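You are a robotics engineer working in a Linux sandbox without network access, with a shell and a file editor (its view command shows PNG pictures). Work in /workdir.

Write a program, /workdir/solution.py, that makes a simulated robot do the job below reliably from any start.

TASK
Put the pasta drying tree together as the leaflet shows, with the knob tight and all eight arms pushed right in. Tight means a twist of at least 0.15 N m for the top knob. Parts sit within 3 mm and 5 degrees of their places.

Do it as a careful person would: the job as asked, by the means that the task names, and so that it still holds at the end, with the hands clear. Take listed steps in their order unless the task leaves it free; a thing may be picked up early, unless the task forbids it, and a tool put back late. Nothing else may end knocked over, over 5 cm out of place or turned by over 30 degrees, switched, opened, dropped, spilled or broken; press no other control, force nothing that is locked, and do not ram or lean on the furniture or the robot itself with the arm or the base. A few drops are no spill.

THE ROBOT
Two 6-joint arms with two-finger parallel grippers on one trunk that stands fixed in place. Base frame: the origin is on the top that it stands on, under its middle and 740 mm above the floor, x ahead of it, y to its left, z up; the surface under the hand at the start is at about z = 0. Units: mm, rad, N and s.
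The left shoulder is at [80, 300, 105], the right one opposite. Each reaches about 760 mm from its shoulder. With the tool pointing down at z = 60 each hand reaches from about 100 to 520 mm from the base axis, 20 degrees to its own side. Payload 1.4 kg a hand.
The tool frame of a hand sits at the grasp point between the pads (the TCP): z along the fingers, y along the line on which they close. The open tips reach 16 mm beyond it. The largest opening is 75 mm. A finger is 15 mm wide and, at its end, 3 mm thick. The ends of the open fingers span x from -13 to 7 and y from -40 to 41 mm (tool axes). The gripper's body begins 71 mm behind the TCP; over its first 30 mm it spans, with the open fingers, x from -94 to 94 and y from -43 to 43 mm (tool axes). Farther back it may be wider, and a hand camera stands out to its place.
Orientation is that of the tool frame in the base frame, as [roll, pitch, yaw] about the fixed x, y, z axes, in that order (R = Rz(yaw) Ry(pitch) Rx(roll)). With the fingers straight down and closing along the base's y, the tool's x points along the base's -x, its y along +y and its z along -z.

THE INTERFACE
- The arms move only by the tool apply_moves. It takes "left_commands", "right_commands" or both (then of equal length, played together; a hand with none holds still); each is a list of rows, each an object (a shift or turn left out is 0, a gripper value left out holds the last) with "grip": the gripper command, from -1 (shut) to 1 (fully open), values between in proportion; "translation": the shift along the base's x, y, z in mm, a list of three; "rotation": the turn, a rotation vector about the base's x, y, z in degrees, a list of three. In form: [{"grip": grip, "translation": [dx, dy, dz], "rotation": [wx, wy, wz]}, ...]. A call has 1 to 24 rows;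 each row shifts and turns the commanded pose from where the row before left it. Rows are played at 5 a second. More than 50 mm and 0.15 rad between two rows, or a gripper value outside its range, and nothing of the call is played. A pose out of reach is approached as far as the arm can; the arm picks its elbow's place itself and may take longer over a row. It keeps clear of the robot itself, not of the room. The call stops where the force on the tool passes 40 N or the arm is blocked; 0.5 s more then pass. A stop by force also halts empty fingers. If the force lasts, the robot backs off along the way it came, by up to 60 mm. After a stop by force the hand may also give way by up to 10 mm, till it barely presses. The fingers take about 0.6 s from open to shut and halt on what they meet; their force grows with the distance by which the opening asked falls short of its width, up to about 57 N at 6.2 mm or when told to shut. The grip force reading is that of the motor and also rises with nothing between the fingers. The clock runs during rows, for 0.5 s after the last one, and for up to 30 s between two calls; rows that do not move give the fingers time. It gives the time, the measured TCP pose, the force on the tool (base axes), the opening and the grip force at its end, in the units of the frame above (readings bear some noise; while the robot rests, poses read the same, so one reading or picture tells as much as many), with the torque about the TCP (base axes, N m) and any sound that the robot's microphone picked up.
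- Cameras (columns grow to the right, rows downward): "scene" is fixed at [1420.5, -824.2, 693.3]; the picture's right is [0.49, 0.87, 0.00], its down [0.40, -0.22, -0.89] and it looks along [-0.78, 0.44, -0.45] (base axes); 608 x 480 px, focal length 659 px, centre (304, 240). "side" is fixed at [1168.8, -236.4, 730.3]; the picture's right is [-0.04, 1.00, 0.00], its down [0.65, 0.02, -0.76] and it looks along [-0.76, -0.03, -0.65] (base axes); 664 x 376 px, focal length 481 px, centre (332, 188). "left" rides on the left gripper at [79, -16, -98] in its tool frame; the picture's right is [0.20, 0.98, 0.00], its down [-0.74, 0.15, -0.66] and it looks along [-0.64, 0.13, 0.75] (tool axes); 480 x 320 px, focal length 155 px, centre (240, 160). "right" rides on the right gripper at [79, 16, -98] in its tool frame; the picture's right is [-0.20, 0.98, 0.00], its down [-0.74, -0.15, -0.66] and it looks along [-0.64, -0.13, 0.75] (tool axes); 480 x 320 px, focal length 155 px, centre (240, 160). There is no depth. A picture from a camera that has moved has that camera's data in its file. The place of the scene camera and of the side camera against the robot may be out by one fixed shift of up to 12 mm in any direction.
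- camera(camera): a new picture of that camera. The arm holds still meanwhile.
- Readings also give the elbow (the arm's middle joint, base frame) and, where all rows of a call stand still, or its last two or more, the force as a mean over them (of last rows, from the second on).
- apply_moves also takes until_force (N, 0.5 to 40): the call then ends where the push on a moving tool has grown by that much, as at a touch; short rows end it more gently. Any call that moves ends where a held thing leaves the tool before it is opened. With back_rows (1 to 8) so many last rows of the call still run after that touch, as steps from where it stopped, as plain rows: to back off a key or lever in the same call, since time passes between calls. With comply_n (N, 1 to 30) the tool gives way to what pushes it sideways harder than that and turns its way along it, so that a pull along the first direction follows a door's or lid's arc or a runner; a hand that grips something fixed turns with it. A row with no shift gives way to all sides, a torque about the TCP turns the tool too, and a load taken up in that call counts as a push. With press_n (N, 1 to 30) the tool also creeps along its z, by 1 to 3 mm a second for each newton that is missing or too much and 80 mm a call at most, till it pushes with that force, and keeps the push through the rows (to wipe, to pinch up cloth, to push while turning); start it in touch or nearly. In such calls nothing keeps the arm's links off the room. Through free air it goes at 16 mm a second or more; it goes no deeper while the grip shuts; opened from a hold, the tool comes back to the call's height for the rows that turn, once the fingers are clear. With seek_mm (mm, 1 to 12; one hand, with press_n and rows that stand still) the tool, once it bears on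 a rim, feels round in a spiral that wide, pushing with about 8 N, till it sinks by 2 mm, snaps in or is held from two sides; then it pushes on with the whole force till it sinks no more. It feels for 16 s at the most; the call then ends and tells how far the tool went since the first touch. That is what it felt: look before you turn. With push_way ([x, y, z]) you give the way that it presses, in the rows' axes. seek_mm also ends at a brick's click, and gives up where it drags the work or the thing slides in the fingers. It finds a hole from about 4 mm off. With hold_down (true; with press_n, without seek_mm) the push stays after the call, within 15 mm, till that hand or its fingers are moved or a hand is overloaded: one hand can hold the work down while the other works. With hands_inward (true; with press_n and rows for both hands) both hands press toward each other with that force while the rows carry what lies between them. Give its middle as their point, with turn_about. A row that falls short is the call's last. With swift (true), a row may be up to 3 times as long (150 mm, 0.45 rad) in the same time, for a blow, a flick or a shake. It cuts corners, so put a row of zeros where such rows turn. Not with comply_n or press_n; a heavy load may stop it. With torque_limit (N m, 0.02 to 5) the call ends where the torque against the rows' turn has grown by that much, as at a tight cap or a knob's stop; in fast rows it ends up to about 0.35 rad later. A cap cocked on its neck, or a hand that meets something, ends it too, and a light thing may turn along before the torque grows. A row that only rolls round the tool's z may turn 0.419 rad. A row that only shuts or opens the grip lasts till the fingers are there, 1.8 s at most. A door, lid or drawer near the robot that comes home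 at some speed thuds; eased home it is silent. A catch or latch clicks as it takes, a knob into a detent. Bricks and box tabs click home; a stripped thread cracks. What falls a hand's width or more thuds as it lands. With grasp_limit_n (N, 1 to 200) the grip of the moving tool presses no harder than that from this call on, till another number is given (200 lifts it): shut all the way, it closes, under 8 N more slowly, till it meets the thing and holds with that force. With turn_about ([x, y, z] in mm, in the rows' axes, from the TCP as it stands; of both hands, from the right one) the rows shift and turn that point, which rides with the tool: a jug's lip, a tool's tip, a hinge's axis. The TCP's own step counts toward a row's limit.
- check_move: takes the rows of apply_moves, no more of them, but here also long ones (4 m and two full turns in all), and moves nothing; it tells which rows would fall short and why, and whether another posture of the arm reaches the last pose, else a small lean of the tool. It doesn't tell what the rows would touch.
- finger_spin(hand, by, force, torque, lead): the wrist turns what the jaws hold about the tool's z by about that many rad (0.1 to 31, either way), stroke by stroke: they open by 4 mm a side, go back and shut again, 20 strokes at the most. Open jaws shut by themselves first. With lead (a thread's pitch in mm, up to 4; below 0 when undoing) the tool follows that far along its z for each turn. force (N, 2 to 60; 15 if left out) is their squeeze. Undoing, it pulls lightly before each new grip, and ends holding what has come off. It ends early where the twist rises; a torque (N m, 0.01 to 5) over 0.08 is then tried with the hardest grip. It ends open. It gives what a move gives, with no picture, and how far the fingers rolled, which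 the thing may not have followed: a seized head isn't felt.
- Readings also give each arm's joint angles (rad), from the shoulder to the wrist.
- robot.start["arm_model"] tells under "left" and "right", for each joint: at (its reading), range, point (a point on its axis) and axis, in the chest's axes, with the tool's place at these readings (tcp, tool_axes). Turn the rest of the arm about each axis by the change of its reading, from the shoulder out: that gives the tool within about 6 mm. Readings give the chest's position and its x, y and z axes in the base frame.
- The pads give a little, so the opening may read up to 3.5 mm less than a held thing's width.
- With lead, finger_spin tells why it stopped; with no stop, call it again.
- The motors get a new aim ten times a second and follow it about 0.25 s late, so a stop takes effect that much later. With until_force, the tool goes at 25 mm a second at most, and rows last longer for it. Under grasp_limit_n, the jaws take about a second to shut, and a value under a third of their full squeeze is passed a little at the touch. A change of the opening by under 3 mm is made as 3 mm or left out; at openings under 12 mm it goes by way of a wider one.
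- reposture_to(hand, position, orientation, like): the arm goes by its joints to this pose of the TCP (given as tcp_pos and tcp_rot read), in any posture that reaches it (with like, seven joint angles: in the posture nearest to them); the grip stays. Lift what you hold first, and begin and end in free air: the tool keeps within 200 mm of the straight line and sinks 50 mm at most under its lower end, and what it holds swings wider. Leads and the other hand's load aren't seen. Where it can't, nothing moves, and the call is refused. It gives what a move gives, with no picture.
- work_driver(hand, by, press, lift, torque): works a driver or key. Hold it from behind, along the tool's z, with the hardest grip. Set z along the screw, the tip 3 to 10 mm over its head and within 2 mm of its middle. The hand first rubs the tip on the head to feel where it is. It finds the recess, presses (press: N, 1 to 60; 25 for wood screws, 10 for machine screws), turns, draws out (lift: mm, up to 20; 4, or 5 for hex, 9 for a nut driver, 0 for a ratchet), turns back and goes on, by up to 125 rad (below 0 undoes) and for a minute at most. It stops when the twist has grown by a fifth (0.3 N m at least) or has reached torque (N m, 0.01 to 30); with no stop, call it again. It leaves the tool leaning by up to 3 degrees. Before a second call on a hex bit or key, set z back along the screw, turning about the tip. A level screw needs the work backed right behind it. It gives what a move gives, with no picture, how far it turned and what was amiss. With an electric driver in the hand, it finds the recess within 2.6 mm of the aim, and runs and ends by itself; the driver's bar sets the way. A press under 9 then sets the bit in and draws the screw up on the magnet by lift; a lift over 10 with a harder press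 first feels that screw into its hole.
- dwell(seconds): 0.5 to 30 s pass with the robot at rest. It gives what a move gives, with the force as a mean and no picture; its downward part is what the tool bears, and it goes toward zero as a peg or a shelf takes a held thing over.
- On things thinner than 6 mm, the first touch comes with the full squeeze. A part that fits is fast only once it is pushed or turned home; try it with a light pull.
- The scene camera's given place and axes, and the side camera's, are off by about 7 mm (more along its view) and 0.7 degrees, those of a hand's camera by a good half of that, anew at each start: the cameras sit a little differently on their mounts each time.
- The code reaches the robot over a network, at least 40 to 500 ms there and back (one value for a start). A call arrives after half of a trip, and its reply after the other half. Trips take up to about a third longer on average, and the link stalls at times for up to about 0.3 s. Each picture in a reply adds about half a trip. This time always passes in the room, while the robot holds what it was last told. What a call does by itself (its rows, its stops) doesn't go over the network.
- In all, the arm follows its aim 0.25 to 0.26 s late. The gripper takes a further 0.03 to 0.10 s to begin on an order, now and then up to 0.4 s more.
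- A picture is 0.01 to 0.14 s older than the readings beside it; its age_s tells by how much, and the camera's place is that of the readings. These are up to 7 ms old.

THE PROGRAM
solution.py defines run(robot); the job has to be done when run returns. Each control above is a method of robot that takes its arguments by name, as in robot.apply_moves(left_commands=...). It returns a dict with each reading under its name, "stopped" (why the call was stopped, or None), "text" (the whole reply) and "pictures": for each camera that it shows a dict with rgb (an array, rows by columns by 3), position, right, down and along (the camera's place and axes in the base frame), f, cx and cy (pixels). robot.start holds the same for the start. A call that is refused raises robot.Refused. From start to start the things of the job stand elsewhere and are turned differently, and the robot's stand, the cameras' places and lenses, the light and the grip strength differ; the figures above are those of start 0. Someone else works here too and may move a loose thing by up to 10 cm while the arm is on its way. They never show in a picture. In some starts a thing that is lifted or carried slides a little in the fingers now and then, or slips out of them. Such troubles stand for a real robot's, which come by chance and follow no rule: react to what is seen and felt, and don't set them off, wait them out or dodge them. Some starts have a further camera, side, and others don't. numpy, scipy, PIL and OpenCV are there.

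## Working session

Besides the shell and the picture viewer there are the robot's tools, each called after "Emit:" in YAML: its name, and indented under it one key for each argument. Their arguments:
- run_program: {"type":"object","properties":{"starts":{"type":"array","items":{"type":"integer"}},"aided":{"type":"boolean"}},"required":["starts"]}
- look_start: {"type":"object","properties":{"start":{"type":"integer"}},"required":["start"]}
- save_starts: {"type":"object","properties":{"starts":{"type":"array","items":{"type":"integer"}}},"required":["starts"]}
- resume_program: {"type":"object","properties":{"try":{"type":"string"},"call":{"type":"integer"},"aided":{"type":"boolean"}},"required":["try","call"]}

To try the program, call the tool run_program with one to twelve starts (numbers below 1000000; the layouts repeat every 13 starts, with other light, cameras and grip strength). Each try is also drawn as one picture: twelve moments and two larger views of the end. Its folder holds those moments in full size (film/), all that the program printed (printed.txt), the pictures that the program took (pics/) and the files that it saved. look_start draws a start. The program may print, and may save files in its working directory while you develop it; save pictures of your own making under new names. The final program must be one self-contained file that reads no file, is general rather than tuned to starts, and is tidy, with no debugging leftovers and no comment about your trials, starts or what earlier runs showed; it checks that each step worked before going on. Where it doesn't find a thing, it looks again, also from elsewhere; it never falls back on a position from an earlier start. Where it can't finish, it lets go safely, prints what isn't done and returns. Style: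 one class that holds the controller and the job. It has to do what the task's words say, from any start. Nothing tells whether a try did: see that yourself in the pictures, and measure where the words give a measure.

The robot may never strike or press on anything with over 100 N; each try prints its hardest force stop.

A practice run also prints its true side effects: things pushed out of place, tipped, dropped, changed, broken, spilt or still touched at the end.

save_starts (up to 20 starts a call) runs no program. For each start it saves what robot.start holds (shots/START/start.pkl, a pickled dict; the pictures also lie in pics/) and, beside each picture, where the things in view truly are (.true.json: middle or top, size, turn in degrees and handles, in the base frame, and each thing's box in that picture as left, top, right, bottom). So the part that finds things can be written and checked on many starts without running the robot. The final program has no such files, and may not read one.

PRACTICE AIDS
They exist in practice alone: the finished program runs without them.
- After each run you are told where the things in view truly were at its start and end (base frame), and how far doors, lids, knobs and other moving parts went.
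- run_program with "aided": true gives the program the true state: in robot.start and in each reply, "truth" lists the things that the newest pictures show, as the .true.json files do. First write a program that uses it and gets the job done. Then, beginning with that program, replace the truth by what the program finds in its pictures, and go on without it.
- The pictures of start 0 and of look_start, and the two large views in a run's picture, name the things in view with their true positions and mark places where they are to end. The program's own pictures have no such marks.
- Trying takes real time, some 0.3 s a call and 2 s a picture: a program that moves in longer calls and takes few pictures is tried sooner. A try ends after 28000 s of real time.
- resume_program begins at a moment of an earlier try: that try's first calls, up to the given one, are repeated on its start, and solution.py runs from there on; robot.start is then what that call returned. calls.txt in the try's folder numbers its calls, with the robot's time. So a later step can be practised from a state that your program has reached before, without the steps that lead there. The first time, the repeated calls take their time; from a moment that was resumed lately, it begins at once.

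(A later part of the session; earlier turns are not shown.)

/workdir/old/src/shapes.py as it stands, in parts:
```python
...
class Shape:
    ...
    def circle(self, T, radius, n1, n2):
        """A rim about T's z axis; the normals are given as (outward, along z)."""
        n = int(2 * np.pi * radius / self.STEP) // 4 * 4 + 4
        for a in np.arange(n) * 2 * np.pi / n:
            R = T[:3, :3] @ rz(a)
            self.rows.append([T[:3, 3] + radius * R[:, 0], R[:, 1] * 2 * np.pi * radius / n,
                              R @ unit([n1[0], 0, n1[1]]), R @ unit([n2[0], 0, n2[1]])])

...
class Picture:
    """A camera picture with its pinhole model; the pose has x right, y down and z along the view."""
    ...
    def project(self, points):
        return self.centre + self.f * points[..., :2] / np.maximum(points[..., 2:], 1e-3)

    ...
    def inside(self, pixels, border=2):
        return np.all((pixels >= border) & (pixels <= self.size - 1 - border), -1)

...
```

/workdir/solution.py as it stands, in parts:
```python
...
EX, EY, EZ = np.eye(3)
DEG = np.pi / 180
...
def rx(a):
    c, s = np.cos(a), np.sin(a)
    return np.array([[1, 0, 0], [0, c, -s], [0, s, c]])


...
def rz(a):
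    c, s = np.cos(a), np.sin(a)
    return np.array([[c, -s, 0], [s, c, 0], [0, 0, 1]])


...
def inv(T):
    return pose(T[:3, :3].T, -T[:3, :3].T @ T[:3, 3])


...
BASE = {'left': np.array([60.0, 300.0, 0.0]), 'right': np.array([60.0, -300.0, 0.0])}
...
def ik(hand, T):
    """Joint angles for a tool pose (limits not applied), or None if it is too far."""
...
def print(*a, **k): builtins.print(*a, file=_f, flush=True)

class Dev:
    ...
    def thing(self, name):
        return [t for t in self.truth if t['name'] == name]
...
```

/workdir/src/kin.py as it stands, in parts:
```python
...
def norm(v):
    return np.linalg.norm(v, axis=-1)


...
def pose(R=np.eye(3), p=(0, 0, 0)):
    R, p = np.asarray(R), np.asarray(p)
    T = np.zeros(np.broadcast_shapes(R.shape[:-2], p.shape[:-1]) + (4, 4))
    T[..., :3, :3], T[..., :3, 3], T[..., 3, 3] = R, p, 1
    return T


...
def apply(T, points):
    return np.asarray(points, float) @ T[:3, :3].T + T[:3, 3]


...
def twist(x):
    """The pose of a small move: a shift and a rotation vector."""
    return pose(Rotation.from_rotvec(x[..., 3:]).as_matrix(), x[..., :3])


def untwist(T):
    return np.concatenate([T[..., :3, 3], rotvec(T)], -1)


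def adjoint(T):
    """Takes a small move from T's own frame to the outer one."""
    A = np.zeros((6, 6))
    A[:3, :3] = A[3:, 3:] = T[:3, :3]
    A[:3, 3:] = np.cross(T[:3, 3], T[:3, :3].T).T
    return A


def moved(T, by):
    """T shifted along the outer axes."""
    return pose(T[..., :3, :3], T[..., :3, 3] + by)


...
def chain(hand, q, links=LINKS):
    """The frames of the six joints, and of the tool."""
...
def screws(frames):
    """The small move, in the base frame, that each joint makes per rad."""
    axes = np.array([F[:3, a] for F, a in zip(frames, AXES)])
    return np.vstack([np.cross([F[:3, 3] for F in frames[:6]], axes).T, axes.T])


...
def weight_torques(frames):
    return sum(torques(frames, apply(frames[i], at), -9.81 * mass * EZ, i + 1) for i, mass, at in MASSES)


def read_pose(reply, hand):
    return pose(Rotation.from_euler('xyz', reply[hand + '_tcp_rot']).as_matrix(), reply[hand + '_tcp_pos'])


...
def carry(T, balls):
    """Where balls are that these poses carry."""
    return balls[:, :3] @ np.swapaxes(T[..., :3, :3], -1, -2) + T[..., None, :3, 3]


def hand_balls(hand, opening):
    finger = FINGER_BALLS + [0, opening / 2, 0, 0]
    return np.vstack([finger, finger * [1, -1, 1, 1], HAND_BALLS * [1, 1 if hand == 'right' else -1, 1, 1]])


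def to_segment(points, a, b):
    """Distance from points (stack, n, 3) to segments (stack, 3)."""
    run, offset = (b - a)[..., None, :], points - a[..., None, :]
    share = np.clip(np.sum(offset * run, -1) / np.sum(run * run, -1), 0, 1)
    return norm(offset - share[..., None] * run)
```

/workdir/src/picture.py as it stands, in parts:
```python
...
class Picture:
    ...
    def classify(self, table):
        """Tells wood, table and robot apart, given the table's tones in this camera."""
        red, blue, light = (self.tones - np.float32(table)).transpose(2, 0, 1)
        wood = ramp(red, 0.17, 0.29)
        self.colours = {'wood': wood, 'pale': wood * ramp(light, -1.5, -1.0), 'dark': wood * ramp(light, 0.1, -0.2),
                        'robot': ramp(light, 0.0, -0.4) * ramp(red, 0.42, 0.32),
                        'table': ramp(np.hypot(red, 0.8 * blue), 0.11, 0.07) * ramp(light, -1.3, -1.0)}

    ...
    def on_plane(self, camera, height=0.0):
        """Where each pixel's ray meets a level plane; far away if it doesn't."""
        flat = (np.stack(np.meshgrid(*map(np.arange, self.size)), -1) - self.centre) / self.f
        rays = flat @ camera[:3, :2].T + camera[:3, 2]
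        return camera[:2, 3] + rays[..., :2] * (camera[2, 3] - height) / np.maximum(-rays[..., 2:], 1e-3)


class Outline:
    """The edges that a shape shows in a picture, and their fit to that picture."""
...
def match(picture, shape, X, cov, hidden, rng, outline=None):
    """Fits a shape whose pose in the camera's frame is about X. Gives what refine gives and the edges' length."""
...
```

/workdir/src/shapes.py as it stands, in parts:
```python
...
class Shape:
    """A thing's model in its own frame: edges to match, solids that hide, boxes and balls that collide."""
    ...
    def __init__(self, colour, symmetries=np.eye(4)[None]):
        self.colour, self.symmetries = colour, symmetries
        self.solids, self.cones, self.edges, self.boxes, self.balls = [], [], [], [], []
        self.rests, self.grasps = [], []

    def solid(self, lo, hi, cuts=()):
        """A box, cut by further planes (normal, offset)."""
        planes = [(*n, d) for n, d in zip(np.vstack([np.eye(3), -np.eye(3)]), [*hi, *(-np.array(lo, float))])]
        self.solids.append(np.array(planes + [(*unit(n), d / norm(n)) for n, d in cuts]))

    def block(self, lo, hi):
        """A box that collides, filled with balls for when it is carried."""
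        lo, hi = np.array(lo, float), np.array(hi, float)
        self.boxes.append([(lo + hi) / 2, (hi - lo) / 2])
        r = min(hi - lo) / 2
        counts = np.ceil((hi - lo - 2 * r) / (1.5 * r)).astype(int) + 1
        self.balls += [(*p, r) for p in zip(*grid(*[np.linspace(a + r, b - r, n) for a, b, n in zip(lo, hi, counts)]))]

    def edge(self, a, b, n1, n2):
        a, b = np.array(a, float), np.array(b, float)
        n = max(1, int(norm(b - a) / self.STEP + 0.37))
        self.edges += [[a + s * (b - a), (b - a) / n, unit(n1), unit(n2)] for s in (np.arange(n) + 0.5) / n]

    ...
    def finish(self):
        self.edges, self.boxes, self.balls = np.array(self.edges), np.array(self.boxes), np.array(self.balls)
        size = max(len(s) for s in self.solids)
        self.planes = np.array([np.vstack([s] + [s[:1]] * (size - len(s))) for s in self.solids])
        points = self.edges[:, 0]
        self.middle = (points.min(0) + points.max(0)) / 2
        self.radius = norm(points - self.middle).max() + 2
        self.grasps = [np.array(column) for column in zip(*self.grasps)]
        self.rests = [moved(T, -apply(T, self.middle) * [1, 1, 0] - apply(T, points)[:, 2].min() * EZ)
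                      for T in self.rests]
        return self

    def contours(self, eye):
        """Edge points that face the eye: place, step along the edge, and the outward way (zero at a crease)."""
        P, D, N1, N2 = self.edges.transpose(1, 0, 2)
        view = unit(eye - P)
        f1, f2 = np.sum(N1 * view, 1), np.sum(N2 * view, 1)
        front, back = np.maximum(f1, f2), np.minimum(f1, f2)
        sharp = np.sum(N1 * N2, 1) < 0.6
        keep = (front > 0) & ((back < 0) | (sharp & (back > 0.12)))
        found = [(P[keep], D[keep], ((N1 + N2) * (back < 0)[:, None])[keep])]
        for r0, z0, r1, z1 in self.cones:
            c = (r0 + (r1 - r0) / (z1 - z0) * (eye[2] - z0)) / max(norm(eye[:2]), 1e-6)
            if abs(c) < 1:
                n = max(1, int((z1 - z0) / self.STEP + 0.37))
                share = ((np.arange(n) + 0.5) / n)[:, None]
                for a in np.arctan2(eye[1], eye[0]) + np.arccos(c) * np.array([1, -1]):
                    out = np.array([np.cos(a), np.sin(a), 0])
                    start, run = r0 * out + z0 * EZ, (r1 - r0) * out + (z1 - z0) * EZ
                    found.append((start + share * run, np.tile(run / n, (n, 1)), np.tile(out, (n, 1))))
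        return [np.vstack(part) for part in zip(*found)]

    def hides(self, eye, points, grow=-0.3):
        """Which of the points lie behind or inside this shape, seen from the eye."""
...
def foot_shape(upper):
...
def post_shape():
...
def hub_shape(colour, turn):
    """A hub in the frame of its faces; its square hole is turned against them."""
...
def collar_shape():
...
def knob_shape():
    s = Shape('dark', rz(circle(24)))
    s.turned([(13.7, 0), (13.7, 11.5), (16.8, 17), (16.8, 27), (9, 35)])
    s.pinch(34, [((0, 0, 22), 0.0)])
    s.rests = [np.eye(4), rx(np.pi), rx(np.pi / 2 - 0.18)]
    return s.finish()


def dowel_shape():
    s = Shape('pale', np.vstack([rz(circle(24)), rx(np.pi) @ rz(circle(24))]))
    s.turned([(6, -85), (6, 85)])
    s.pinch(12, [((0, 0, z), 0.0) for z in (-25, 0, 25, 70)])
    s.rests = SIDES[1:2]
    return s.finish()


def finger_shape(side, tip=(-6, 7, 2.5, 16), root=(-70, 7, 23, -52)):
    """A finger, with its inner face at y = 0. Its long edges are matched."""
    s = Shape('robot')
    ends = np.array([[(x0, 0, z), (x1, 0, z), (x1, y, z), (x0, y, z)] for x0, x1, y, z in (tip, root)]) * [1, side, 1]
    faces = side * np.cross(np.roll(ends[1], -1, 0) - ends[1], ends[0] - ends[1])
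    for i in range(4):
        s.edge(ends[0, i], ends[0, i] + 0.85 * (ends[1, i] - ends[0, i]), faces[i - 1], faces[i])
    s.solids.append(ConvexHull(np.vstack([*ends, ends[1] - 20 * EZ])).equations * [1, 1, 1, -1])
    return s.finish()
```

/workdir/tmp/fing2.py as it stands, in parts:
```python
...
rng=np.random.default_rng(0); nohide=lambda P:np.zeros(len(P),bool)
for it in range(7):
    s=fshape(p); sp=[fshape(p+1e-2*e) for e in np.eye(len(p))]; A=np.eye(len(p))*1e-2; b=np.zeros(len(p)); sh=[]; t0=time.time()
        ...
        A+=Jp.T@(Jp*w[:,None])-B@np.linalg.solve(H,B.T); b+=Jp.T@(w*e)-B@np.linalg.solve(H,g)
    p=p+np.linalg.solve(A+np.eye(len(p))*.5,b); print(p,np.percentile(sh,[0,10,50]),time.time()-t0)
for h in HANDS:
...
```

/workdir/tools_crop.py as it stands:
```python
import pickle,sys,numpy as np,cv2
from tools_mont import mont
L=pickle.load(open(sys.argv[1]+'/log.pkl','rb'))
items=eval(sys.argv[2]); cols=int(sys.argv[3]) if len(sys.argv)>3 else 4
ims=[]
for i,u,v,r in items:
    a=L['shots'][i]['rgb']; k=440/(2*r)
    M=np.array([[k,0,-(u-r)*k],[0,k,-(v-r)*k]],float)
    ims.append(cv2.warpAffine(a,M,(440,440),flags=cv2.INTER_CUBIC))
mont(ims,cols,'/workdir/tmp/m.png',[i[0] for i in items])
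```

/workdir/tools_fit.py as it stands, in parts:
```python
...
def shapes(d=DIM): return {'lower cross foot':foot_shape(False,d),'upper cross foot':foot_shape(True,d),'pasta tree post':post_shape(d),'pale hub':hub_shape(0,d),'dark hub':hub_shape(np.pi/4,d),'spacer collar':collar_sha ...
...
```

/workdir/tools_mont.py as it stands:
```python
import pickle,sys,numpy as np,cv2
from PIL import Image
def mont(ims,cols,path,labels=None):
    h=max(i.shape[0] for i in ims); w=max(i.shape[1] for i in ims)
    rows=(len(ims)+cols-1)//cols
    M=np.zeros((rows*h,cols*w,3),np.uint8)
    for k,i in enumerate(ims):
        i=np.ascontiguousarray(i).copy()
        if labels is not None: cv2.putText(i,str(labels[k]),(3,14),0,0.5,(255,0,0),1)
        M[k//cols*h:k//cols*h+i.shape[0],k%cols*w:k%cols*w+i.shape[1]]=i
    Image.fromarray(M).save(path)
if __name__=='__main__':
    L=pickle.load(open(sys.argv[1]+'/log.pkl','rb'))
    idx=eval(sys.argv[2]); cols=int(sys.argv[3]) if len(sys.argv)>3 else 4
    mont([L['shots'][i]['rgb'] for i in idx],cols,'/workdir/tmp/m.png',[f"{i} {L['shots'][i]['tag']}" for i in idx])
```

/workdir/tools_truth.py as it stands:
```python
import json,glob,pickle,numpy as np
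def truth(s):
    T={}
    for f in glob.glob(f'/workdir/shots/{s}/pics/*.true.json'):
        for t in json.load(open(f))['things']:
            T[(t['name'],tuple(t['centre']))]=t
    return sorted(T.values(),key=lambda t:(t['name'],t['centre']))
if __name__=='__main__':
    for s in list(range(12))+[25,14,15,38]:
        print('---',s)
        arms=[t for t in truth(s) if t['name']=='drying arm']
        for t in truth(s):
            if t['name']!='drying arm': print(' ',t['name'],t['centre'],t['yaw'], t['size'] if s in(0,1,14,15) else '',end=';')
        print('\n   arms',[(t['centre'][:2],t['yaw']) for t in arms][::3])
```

View /workdir/tmp/m.png

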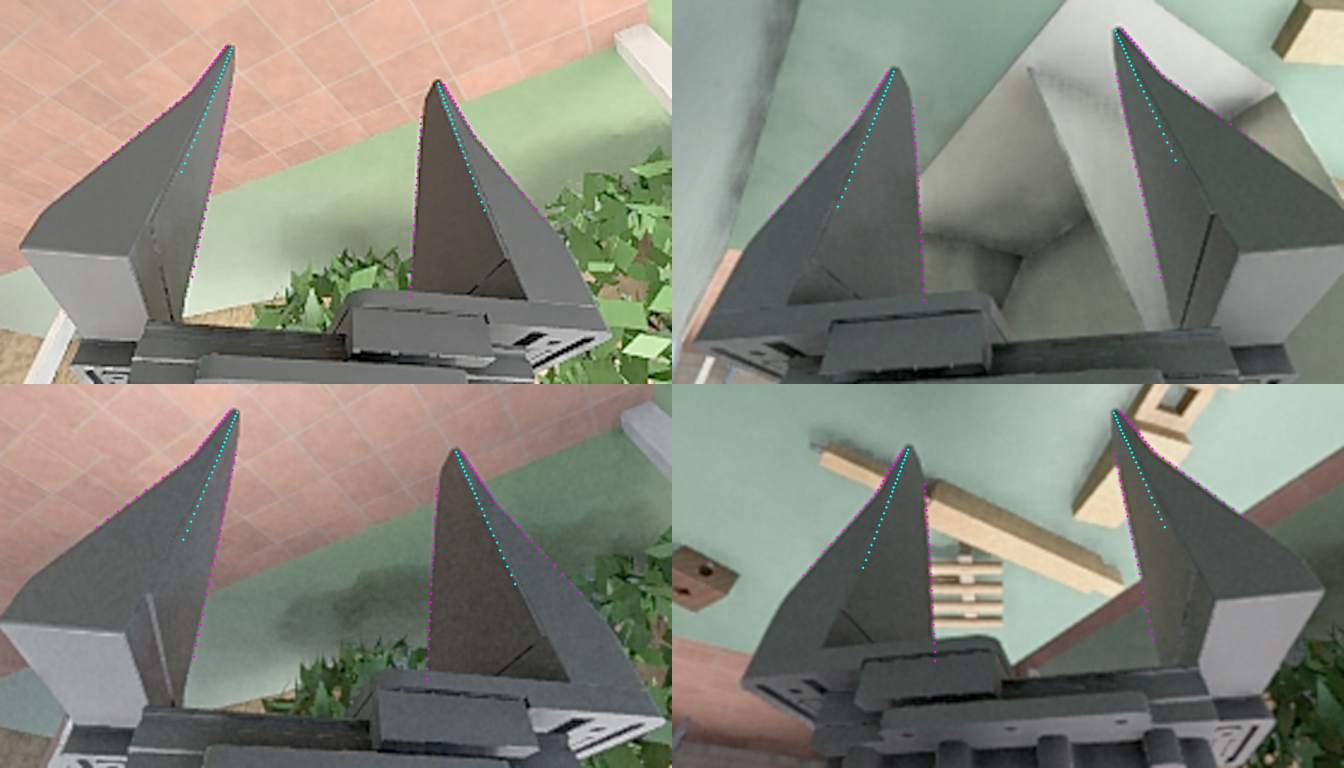

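```bash
cd /workdir && sed -i 's/for it in range(7)/for it in range(45)/; s/p=p+np.linalg.solve(A+np.eye(len(p))\*.5,b); print(p,np.percentile(sh,\[0,10,50\]),time.time()-t0)/A[10,10]+=1e6; p=p+1.5*np.linalg.solve(A+np.eye(len(p))*.2,b); it%11==0 and print(p,np.percentile(sh,[0,10,50]))/' tmp/fing2.py && ./py tmp/fing2.py; ./py tools_crop.py runs/004_start4 "[(28,240,90,90),(29,240,90,90),(31,240,90,90)]" 3
```

```text
[ -6.6    6.92   2.03 -26.02   7.46   6.76 -14.61 -53.08   8.27  18.3    0.  ] [0.12 0.56 0.67]
[ -5.81   8.08   1.46 -27.28   9.09   6.   -15.36 -45.73  10.39  16.66  -0.  ] [0.16 0.78 0.91]
[ -5.83   8.11   1.46 -27.29   9.12   5.99 -15.32 -45.81  10.37  16.72  -0.  ] [0.16 0.77 0.92]
[ -6.08   8.04   1.46 -27.39   8.99   6.01 -15.11 -46.04  10.23  16.83  -0.  ] [0.16 0.76 0.91]
[ -5.81   8.07   1.47 -27.28   9.11   5.99 -15.34 -45.77  10.35  16.7   -0.  ] [0.16 0.77 0.91]
left [ 1.4  -0.62  1.96  0.05 -0.01 -0.32] [2.35 2.46 4.87 0.15 0.11 0.19]
right [-0.21  0.87 -1.73  0.05  0.04  0.36] [2.51 1.59 3.79 0.13 0.13 0.21]
```

View /workdir/tmp/m.png

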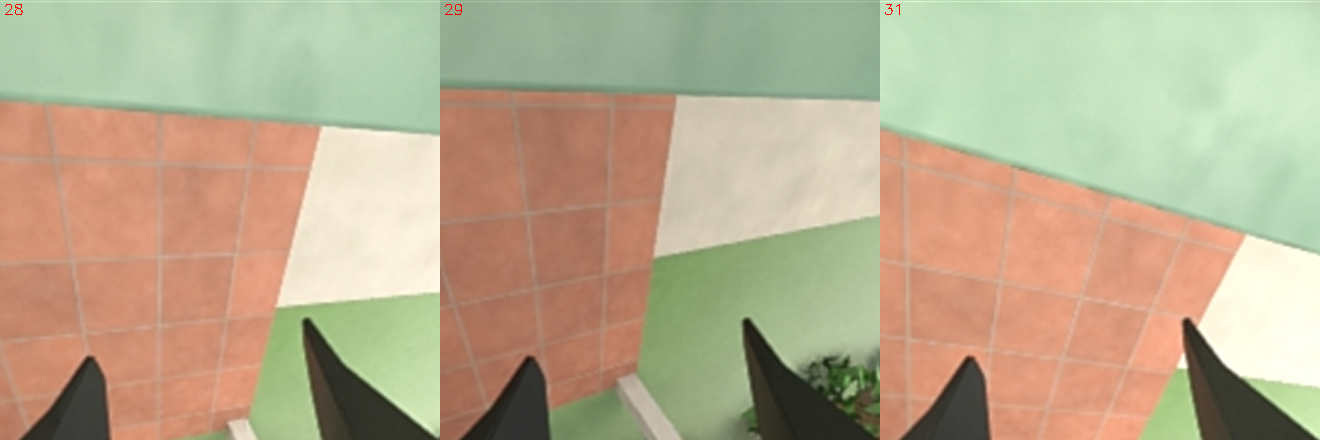

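```bash
cd /workdir && ./py tools_crop.py runs/005_start4 "[(47,325,120,75),(45,300,100,90),(50,240,100,110)]" 3
```

```text
(no output)
```

View /workdir/tmp/m.png

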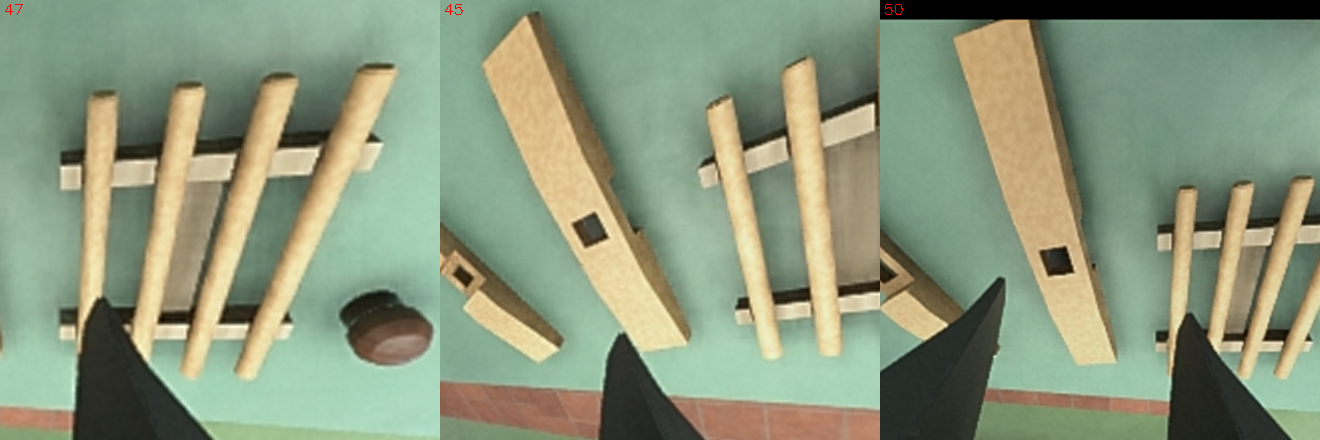

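```bash
cd /workdir && ls src && ./py - <<'EOF'
import re
s=open('src/shapes.py').read()
i=s.index('def finger_shape')
s=s[:i]+'''def rack_shape():
    """The rest that four dowels lie on, side by side along x."""
    s = Shape('pale')
    for lo, hi in (((-64, -56, 0), (64, -44, 17)), ((-64, 44, 0), (64, 56, 17)), ((-12, -44, 0), (12, 44, 5))):
        s.solid(lo, hi)
        s.block(lo, hi)
    return s.finish()


def fingers_shape(opening):
    """Both fingers in the tool's frame. Only their silhouettes are matched."""
    s = Shape('robot')
    s.creases = False
    sections = ((-5.8, 8.1, 1.5, 14), (-27.3, 9.1, 6, -15.3), (-45.8, 10.4, 16.7, -44), (-62, 11, 24, -66))
    for side in (1, -1):
        ends = np.array([[(x0, 0, z), (x1, 0, z), (x1, y, z), (x0, y, z)] for x0, x1, y, z in sections])
        ends = (ends + [0, opening / 2, 0]) * [1, side, 1]
        for a, b in zip(ends[:2], ends[1:]):
            faces = side * np.cross(np.roll(b, -1, 0) - b, a - b)
            for i in range(4):
                s.edge(a[i], b[i], faces[i - 1], faces[i])
        for a, b in ((ends[0] + 2 * EZ, ends[1]), (ends[1], ends[3])):
            s.solids.append(ConvexHull(np.vstack([a, b])).equations * [1, 1, 1, -1])
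    s.solid((-85, -55, -100), (12, 55, -52))
    return s.finish()
'''
s=s.replace("""        self.rests, self.grasps = [], []
""","""        self.rests, self.grasps, self.creases = [], [], True
""")
s=s.replace("""        self.edges, self.boxes, self.balls = np.array(self.edges), np.array(self.boxes), np.array(self.balls)
""","""        self.edges = np.reshape(self.edges, (-1, 4, 3))
        self.boxes, self.balls = np.reshape(self.boxes, (-1, 2, 3)), np.reshape(self.balls, (-1, 4))
""")
s=s.replace("""        points = self.edges[:, 0]
        self.middle = (points.min(0) + points.max(0)) / 2
        self.radius = norm(points - self.middle).max() + 2
""","""        points = np.vstack([self.edges[:, 0], self.balls[:, :3]])
        self.middle = (points.min(0) + points.max(0)) / 2
        self.radius = norm(points - self.middle).max() + (10 if self.creases else 70)
""")
s=s.replace("sharp = np.sum(N1 * N2, 1) < 0.6","sharp = (np.sum(N1 * N2, 1) < 0.6) & self.creases")
open('src/shapes.py','w').write(s)
EOF
cat > src/world.py <<'EOF'


# ---------------------------------------------------------------- what is known of the world

def sigmas(shifts, degrees):
    return np.r_[np.broadcast_to(shifts, 3), np.broadcast_to(degrees, 3) * DEG]


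class Body:
    """A part or a camera. Its pose is held relative to its parent: the table (None), a hand or another body."""

    def __init__(self, name, shape, T, parent):
        self.name, self.shape, self.pose, self.parent = name, shape, T, parent
        self.state = None
        self.seen = self.missed = -1
        self.fitted = False


class World:
    """A Kalman filter over the errors of the arms, the cameras' mounts and the places of the parts."""

    # An arm's errors: its mount, and for each joint an offset, flex, play and an unforeseeable rest; link lengths.
    MOUNT, OFFSET, FLEX, PLAY, SLOP, LENGTHS = (slice(6 * i, 6 * i + 6) for i in range(6))
    SLOP_SIGMA = np.array([0.12, 0.08, 0.08, 0.12, 0.15, 0.2]) * DEG
    ARM_SIGMA = np.r_[sigmas(3, 0.6), np.array([1, 1.5, 1.5, 2, 2, 2]) * DEG, np.full(6, 1e-4 * DEG),
                      np.full(6, 0.15 * DEG), SLOP_SIGMA, np.full(6, 0.7)]

    def __init__(self, start, rng):
        self.rng = rng
        self.cov = np.diag(np.tile(self.ARM_SIGMA, 2) ** 2)
        self.errors = {hand: np.zeros(36) for hand in HANDS}
        self.joints = {hand: ik(hand, read_pose(start, hand)) for hand in HANDS}
        self.opening = {hand: start[hand + '_gripper_width'] for hand in HANDS}
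        self.bodies, self.parts, self.cameras, self.mounts = [], [], {}, {}
        self.table_tones, self.calibrations, self.looks = {}, dict.fromkeys(HANDS, 0), 0
        for name, shot in start['pictures'].items():
            T = Picture(shot).pose
            if name in HANDS:
                self.mounts[name] = inv(read_pose(start, name)) @ T
                self.cameras[name] = self.add(name, None, self.mounts[name], sigmas((2.7, 2.7, 4.5), 0.3), name)
            else:
                self.cameras[name] = self.add(name, None, T, sigmas((8, 8, 12), 0.6))

    def add(self, name, shape, T, sigma, parent=None):
        body = Body(name, shape, T, parent)
        body.state = slice(len(self.cov), len(self.cov) + 6)
        self.cov = np.pad(self.cov, (0, 6))
        self.loosen(body, sigma)
        self.bodies.append(body)
        if shape:
            self.parts.append(body)
        return body

    @staticmethod
    def arm_state(hand):
        return slice(0, 36) if hand == 'left' else slice(36, 72)

    def arm(self, hand, q):
        """The tool's true pose at these readings, and how it moves with each of the arm's errors."""
        e, load = self.errors[hand], weight_torques(chain(hand, q))
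        lean = np.tanh(load / 50)
        links = LINKS.copy()
        stretched = ((1, 0), (2, 0), (2, 2), (3, 0), (3, 2), (4, 2))
        links[tuple(zip(*stretched))] += e[self.LENGTHS]
        base = pose(p=BASE[hand])
        mount = base @ twist(e[self.MOUNT]) @ inv(base)
        bent = q + e[self.OFFSET] + e[self.FLEX] * load + e[self.PLAY] * lean + e[self.SLOP]
        frames = [mount @ F for F in chain(hand, bent, links)]
        turns = screws(frames)
        slides = np.array([np.r_[frames[i - 1][:3, axis], 0, 0, 0] for i, axis in stretched]).T
        return frames[-1], np.hstack([adjoint(mount @ base), turns, turns * load, turns * lean, turns, slides])

    def readings_for(self, hand, T):
        """The joint readings at which the tool truly has this pose."""
        q = wanted = ik(hand, T)
        for _ in range(3):
            q = q + wanted - ik(hand, self.arm(hand, q)[0])
        return q

    def place(self, thing):
        """The pose of a body or a hand in the base frame."""
        if thing is None:
            return np.eye(4)
        if thing in HANDS:
            return self.arm(thing, self.joints[thing])[0]
        return self.place(thing.parent) @ thing.pose

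    def sway(self, thing):
        """The small move, in the base frame, that each error in the state gives a body or a hand."""
        if isinstance(thing, Body):
            J = self.sway(thing.parent)
            J[:, thing.state] = adjoint(self.place(thing))
            return J
        J = np.zeros((6, len(self.cov)))
        if thing:
            J[:, self.arm_state(thing)] = self.arm(thing, self.joints[thing])[1]
        return J

    def relative(self, body, to):
        """How the errors move a body against another thing, in the body's own frame."""
        return adjoint(inv(self.place(body))) @ (self.sway(body) - self.sway(to))

    def doubt(self, body, to=None):
        H = self.relative(body, to)
        return H @ self.cov @ H.T

    def read(self, hand, q):
        """Takes new joint readings. The farther a joint has gone, the less is known of its slop."""
        change = np.abs(q - self.joints[hand])
        kept = np.exp(-change / 0.3 - 0.25 * np.tanh(change / (0.4 * DEG)))
        rows = np.arange(72)[self.arm_state(hand)][self.SLOP]
        self.errors[hand][self.SLOP] *= kept
        self.cov[rows] *= kept[:, None]
        self.cov[:, rows] *= kept
        self.cov[rows, rows] += self.SLOP_SIGMA ** 2 * (1 - kept ** 2)
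        self.joints[hand] = q

    def loosen(self, body, sigma, frame=None):
        """Allows for an unknown move of a body, in its own axes or about another frame."""
        A = np.eye(6) if frame is None else adjoint(inv(self.place(body)) @ frame)
        self.cov[body.state, body.state] += A @ np.diag(sigma ** 2) @ A.T

    def attach(self, body, parent):
        """Lets a body move with another parent from now on."""
        H = self.relative(body, parent)
        body.pose, body.parent = inv(self.place(parent)) @ self.place(body), parent
        self.cov[body.state] = H @ self.cov
        self.cov[:, body.state] = self.cov @ H.T

    def reset(self, body, parent, T, sigma):
        """Forgets where a body was and puts it at a pose relative to a parent."""
        body.pose, body.parent = T, parent
        self.cov[body.state] = 0
        self.cov[:, body.state] = 0
        self.loosen(body, sigma)

    def correct(self, H, information, pull):
        """A Kalman step for a measurement of H times the errors, in information form."""
        spread = self.cov @ H.T
        gain = spread @ np.linalg.inv(np.eye(len(H)) + information @ H @ spread)
        step = gain @ pull
        self.cov -= gain @ information @ spread.T
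        self.cov = (self.cov + self.cov.T) / 2
        for hand in HANDS:
            self.errors[hand] += step[self.arm_state(hand)]
        for body in self.bodies:
            body.pose = body.pose @ twist(step[body.state])

    def constrain(self, body, to, frame, wanted, sigma):
        """Takes it as known that a frame on a body has the wanted pose, in the axes with a finite sigma."""
        T = self.place(body) @ frame
        information = np.diag(1 / sigma ** 2)
        self.correct(adjoint(inv(frame)) @ self.relative(body, to), information, information @ untwist(inv(T) @ wanted))

    def arm_balls(self, hand):
        """The places and radii of the balls that make up an arm."""
        T = self.place(hand)
        frames = chain(hand, ik(hand, T))
        groups = [(T, hand_balls(hand, self.opening[hand]))] + [(frames[i], b) for i, b in LINK_BALLS.items()]
        return np.vstack([carry(F, b) for F, b in groups]), np.concatenate([b[:, 3] for _, b in groups])

    def screen(self, name, without=()):
        """A test of which points in a camera's frame are hidden from it by the robot or by parts."""
        camera = self.place(self.cameras[name])
        eye, fingers = camera[:3, 3], 2 * len(FINGER_BALLS)
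        covers = [(part.shape, inv(self.place(part)), -0.3) for part in self.parts if part not in without]
        covers += [(fingers_shape(self.opening[hand]), inv(self.place(hand)), 1.2 if hand == name else 2.5)
                   for hand in HANDS if hand not in without]
        centres, radii = (np.concatenate([a[fingers:] for a in both]) for both in zip(*map(self.arm_balls, HANDS)))
        apart = norm(centres - eye) > radii + 25

        def hidden(points):
            points = apply(camera, points)
            mask = (to_segment(centres[apart], eye, points) < radii[apart]).any(1)
            for shape, back, grow in covers:
                mask[~mask] = shape.hides(apply(back, eye), apply(back, points[~mask]), grow)
            return mask
        return hidden

    def develop(self, name, shot):
        """Makes a picture ready for matching, and takes the arm's readings from it."""
        picture = Picture(shot)
        if name in HANDS:
            self.read(name, ik(name, picture.pose @ inv(self.mounts[name])))
        red, blue = picture.tones[..., 0], picture.tones[..., 1]
        near = norm(picture.on_plane(self.place(self.cameras[name])) - [120, -200]) < 380
        green = near & (red < -0.07) & (blue < -0.05) & (blue > -0.32) & (picture.tones[..., 2] > 4)
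        count, tones = self.table_tones.get(name, (300, (-0.19, -0.17, 4.8)))
        if green.sum() > 0.7 * count:
            self.table_tones[name] = count, tones = max(count, green.sum()), np.median(picture.tones[green], 0)
        picture.classify(tones)
        self.looks += 1
        return picture

    def take(self, H, fit, X, floor):
        """Corrects the filter by a fit, allowing for errors that all its edges have in common."""
        view = adjoint(inv(X))
        distance = norm(X[:3, 3])
        common = np.diag(floor ** 2) + view @ np.diag(sigmas((0, 0, 0.003 * distance), 0.04) ** 2) @ view.T
        soften = np.linalg.inv(np.eye(6) + fit[2] @ common)
        self.correct(H, soften @ fit[2], soften @ fit[3])

    def see_fingers(self, hand, picture):
        """Learns how a hand's camera sits from where it shows the fingers."""
        camera = self.cameras[hand]
        H, X = -adjoint(inv(self.place(hand))) @ (self.sway(camera) - self.sway(hand)), inv(camera.pose)
        fit = match(picture, fingers_shape(self.opening[hand]), X, H @ self.cov @ H.T,
                    self.screen(hand, [hand]), self.rng)
        if fit and fit[1] > 0.7:
            self.take(H, fit, X, sigmas(1.2, 0.6))
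            self.calibrations[hand] += 1

    def see_part(self, name, picture, part, slack=None):
        """Matches one part, if need be with added slack. True if found, False if missed, None if out of view."""
        camera = self.cameras[name]
        X, H = inv(self.place(camera)) @ self.place(part), self.relative(part, camera)
        cov = H @ self.cov @ H.T + (0 if slack is None else slack)
        fit = match(picture, part.shape, X, cov + np.diag(sigmas(0.2, 0.2) ** 2), self.screen(name, [part]), self.rng)
        if not fit or (fit[1] < 0.6 and fit[4] < 45):
            return None
        if fit[1] < 0.6:
            part.missed = self.looks
            return False
        if slack is not None:
            self.cov[part.state, part.state] += slack
        self.take(H, fit, X, sigmas(0.15, 0.15))
        part.seen = self.looks
        return True

    def see(self, name, picture):
        """Corrects the filter by all that a picture shows, the clearest things first."""
        if name in HANDS and self.calibrations[name] < 3 and self.opening[name] > 70:
            self.see_fingers(name, picture)
        back = inv(self.place(self.cameras[name]))

        def rank(part):
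            seen = apply(back @ self.place(part), part.shape.edges[::9, 0])
            shown = (seen[:, 2] > 20) & picture.inside(picture.project(seen))
            return np.sum(shown / np.maximum(norm(seen), 80) ** 2) * (0.1 if part.name == 'dowel' else 1)
        ranks = {part: rank(part) for part in self.parts}
        for part in sorted(self.parts, key=ranks.get, reverse=True):
            if ranks[part] > 0:
                self.see_part(name, picture, part)
EOF
cat > tools_dev.py <<'EOF'
import pickle,time,sys
for _f in ('kin','shapes','picture','world'): exec(compile(open(f'/workdir/src/{_f}.py').read(),f'/workdir/src/{_f}.py','exec'))
from tools_mont import mont
from tools_truth import truth
np.set_printoptions(precision=2,suppress=True,linewidth=200)
NAMES={'lower cross foot':'lower foot','upper cross foot':'upper foot','pasta tree post':'post','pale hub':'pale hub','dark hub':'dark hub','spacer collar':'collar','top knob':'knob','drying arm':'dowel'}
SH={'lower foot':foot_shape(False),'upper foot':foot_shape(True),'post':post_shape(),'pale hub':hub_shape('pale',0),'dark hub':hub_shape('dark',np.pi/4),'collar':collar_shape(),'knob':knob_shape(),'dowel':dowel_shape()}
def true_pose(t):
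    c=np.array(t['centre']);R=rz(t['yaw']*DEG)
    if t['name']=='pasta tree post': R=R@rx(-np.pi/2); return moved(R,c-150*R[:3,2])
    if t['name']=='drying arm': return moved(R@rx(np.pi/2),c)
    return moved(R,[c[0],c[1],0])
def overlay(W,name,pic,rgb,k=2):
    im=cv2.resize(np.asarray(rgb),None,fx=k,fy=k,interpolation=cv2.INTER_CUBIC); back=inv(W.place(W.cameras[name]))
    for p in W.parts:
        X=back@W.place(p); o=Outline(pic,p.shape,X,W.screen(name,[p]))
        if len(o.points):
            for u in o.at(X)[0]: cv2.circle(im,tuple(np.round((u+.5)*k-.5).astype(int)),1,(0,0,255) if p.seen==W.looks else (255,0,0),-1)
    return im
EOF
cat > tmp/w1.py <<'EOF'
exec(open('/workdir/tools_dev.py').read())
run=sys.argv[1]; L=pickle.load(open(f'runs/{run}/log.pkl','rb')); W=World(L['start'],np.random.default_rng(0))
for t in truth(4):
    if t['name'] in NAMES:
        T=true_pose(t); b=W.add(NAMES[t['name']],SH[NAMES[t['name']]],T,sigmas(0.1,0.1)); W.loosen(b,sigmas((1.5,1.5,0),(0,0,1)),pose(p=t['centre'])); b.t=T
for h in HANDS: W.see(h,W.develop(h,L['start']['pictures'][h])); print(h,W.calibrations,untwist(inv(W.mounts[h])@W.cameras[h].pose))
ims=[]
for i,s in enumerate(L['shots']):
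    for h in HANDS: W.read(h,ik(h,read_pose(s['reading'],h))); W.opening[h]=s['reading'][h+'_gripper_width']
    t0=time.time(); c=s['cam']; pic=W.develop(c,s); cam=W.cameras[c]; C0=W.place(cam); sd=np.sqrt(np.diag(W.doubt(cam))); W.see(c,pic); e=untwist(inv(C0)@W.place(cam)); u=[1,1,1,57.3,57.3,57.3]
    if i%3==0 or i<6: print(i,c[0],'%.2fs'%(time.time()-t0),'seen',sum(p.seen==W.looks for p in W.parts),'missed',[p.name for p in W.parts if p.missed==W.looks],e*u,sd*u)
    if i in (0,12,20,47): ims.append(overlay(W,c,pic,s['rgb'],1.5))
for h in HANDS: print(h,untwist(inv(W.mounts[h])@W.cameras[h].pose)*u,'\n',W.errors[h].reshape(6,6)*np.array([u,[57.3]*6,[57300]*6,[57.3]*6,[57.3]*6,[1]*6]))
print([(p.name,untwist(inv(p.t)@p.pose)[:3].round(1).tolist()) for p in W.parts])
mont(ims,2,'tmp/m.png')
EOF
./py tmp/w1.py 005_start4
```

```text
kin.py
picture.py
shapes.py
left {'left': 1, 'right': 0} [ 1.81 -0.12  7.35  0.   -0.   -0.  ]
right {'left': 1, 'right': 1} [ 5.93 -0.3   0.45  0.    0.    0.  ]
0 r 0.21s seen 7 missed [] [-0.91  0.44 -1.39  1.57 -0.71  0.16] [2.39 3.58 2.83 0.78 0.46 0.62]
1 r 0.20s seen 5 missed [] [-1.4  -0.12  3.01  0.24 -0.35 -1.48] [1.94 1.86 2.11 0.53 0.35 0.64]
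2 r 0.23s seen 9 missed ['dowel'] [ 0.37  0.34  1.3  -0.36 -0.12 -0.03] [1.51 1.86 1.69 0.25 0.26 0.32]
3 r 0.16s seen 7 missed [] [ 0.92  0.2   0.59  0.11 -0.04 -0.02] [1.11 0.85 0.9  0.26 0.27 0.28]
4 r 0.15s seen 7 missed [] [ 0.12 -0.07 -0.2   0.05  0.04 -0.02] [0.8  0.61 0.71 0.15 0.18 0.16]
5 r 0.15s seen 6 missed [] [-0.51  0.79  0.45 -0.23 -0.08 -0.1 ] [0.78 0.55 0.71 0.15 0.17 0.16]
6 r 0.15s seen 7 missed [] [ 0.35 -0.09 -0.02  0.09  0.14  0.03] [0.75 0.55 0.68 0.15 0.16 0.14]
9 r 0.25s seen 11 missed [] [-0.91 -0.49 -0.67  0.02  0.28 -0.35] [1.07 0.99 1.02 0.24 0.22 0.23]
12 r 0.16s seen 5 missed ['dowel', 'knob'] [-0.23  0.51  0.18 -0.15 -0.12  0.1 ] [0.77 0.44 0.64 0.15 0.19 0.17]
15 r 0.18s seen 8 missed ['dowel'] [ 0.32  0.06  0.18 -0.11  0.08  0.1 ] [0.87 0.57 0.61 0.18 0.21 0.22]
18 r 0.20s seen 8 missed [] [ 0.09 -0.55  0.02 -0.02 -0.05 -0.01] [0.86 0.82 1.04 0.15 0.16 0.19]
21 r 0.17s seen 6 missed ['dowel', 'upper foot'] [ 0.21  0.55 -0.21  0.02  0.05  0.13] [0.86 0.7  0.9  0.18 0.21 0.21]
24 r 0.14s seen 5 missed [] [-1.17  0.66  0.37 -0.13 -0.01 -0.33] [1.15 0.97 0.98 0.22 0.19 0.27]
27 r 0.13s seen 5 missed ['dowel'] [ 0.29  0.29 -0.12  0.07 -0.11  0.07] [0.78 0.77 0.81 0.16 0.14 0.18]
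30 r 0.21s seen 8 missed [] [ 0.07 -0.3   0.64 -0.07 -0.05  0.03] [0.89 0.68 0.84 0.18 0.19 0.21]
33 r 0.16s seen 7 missed [] [-0.52  0.27 -0.   -0.2  -0.12  0.13] [0.72 0.49 0.6  0.15 0.18 0.17]
36 r 0.15s seen 5 missed ['dowel'] [-0.39 -0.06 -0.28  0.12 -0.1  -0.09] [0.85 0.7  0.82 0.19 0.21 0.2 ]
39 l 0.26s seen 12 missed ['dowel'] [-0.47 -1.19 -0.79 -0.14 -0.13 -0.1 ] [1.21 0.83 1.   0.24 0.26 0.27]
42 l 0.17s seen 8 missed [] [-0.57  0.71  0.4  -0.19 -0.05 -0.15] [1.1  0.9  1.   0.15 0.2  0.2 ]
45 l 0.26s seen 12 missed ['dowel'] [-0.75 -0.46 -0.48  0.03  0.11 -0.01] [0.87 0.75 0.72 0.18 0.23 0.22]
48 l 0.20s seen 7 missed ['knob'] [-0.07  0.5   0.33  0.08  0.21 -0.2 ] [0.69 0.65 0.65 0.16 0.15 0.14]
51 l 0.25s seen 11 missed ['dowel', 'knob'] [ 0.13 -0.41 -0.11  0.08  0.12  0.1 ] [0.8  0.68 0.71 0.18 0.22 0.2 ]
54 l 0.25s seen 11 missed ['dowel', 'dowel'] [ 0.38  0.18 -0.3  -0.07  0.07  0.08] [0.8  0.56 0.79 0.18 0.22 0.19]
57 l 0.25s seen 11 missed ['dowel', 'dowel'] [-0.03 -0.06 -0.14  0.04 -0.07  0.03] [0.73 0.47 0.72 0.14 0.18 0.15]
60 l 0.24s seen 7 missed [] [-0.15 -0.09 -0.09  0.05 -0.37  0.08] [0.86 0.48 0.68 0.16 0.22 0.2 ]
63 l 0.22s seen 10 missed [] [-0.08  0.28  0.16 -0.07 -0.07  0.06] [0.83 0.54 0.85 0.14 0.17 0.16]
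66 l 0.19s seen 9 missed ['dowel'] [ 0.26  0.54  0.36 -0.2  -0.04  0.18] [1.   0.65 0.74 0.17 0.2  0.24]
69 l 0.16s seen 7 missed [] [ 0.32 -0.01 -0.11  0.06 -0.03  0.09] [0.77 0.68 0.74 0.15 0.18 0.16]
72 l 0.20s seen 10 missed [] [-0.13  0.37  0.3  -0.07  0.04  0.06] [0.88 0.67 0.85 0.17 0.21 0.2 ]
left [ 2.16 -0.3   7.21  0.15 -0.27 -0.41] 
 [[-2.41  2.59  0.03  0.   -0.93 -0.05]
 [-0.13  0.15 -0.77 -1.02 -0.17 -0.3 ]
 [ 0.    0.06  0.15  0.08  0.01  0.  ]
 [ 0.    0.14 -0.01  0.17  0.16  0.05]
 [-0.06 -0.    0.    0.   -0.07  0.17]
 [ 0.07  0.04  0.98 -0.22  0.87  0.28]]
right [ 8.33  0.29  0.92  0.15 -0.07 -0.16] 
 [[ 5.37 -0.71  1.28  0.   -0.84  0.02]
 [ 0.06  0.15  0.56  0.36 -0.09 -1.7 ]
 [ 0.    0.04  0.04  0.17  0.02  0.  ]
 [ 0.    0.    0.01  0.01  0.13  0.11]
 [ 0.    0.    0.    0.   -0.03 -0.  ]
 [-0.3  -0.02  1.01 -0.22  0.97 -0.23]]
[('dark hub', [2.0, 1.0, -0.0]), ('dowel', [-0.3, 0.0, 0.1]), ('dowel', [1.7, -0.0, 0.0]), ('dowel', [1.7, -0.0, -0.3]), ('dowel', [-2.0, 0.0, -0.3]), ('dowel', [1.4, 0.0, 0.5]), ('dowel', [1.3, 0.0, -0.0]), ('dowel', [-1.5, 0.0, -0.3]), ('dowel', [1.9, -0.0, 0.6]), ('lower foot', [-0.0, -0.7, 0.1]), ('pale hub', [2.4, -0.0, -0.1]), ('post', [-2.6, 0.1, 0.1]), ('collar', [1.3, -0.8, 0.0]), ('knob', [-0.4, -1.8, -0.1]), ('upper foot', [-0.3, -0.4, 0.1])]
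```

View /workdir/tmp/m.png

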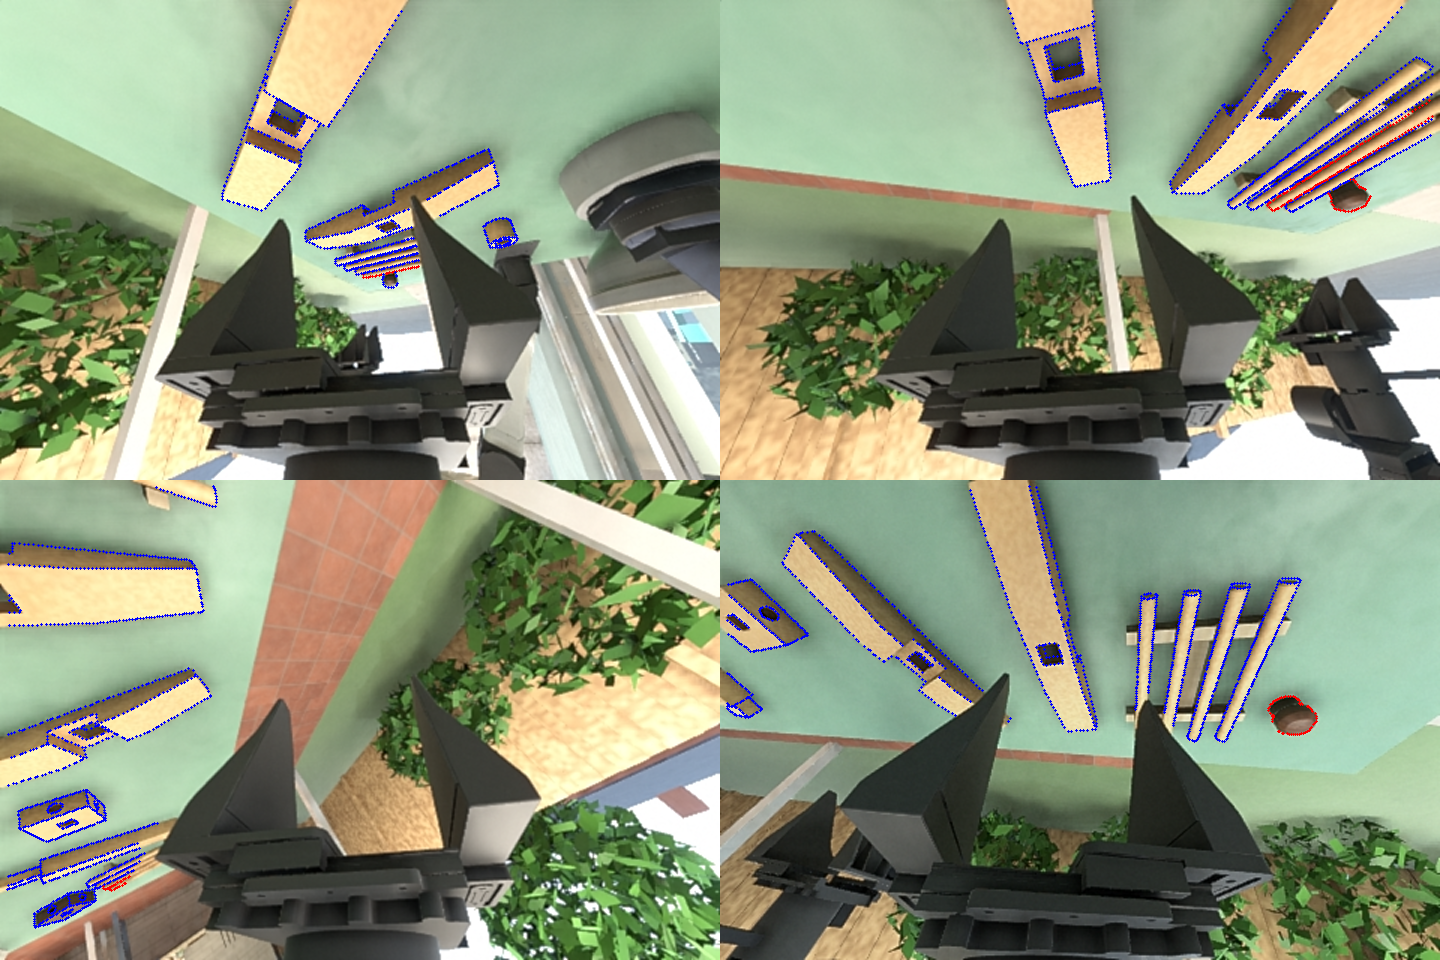

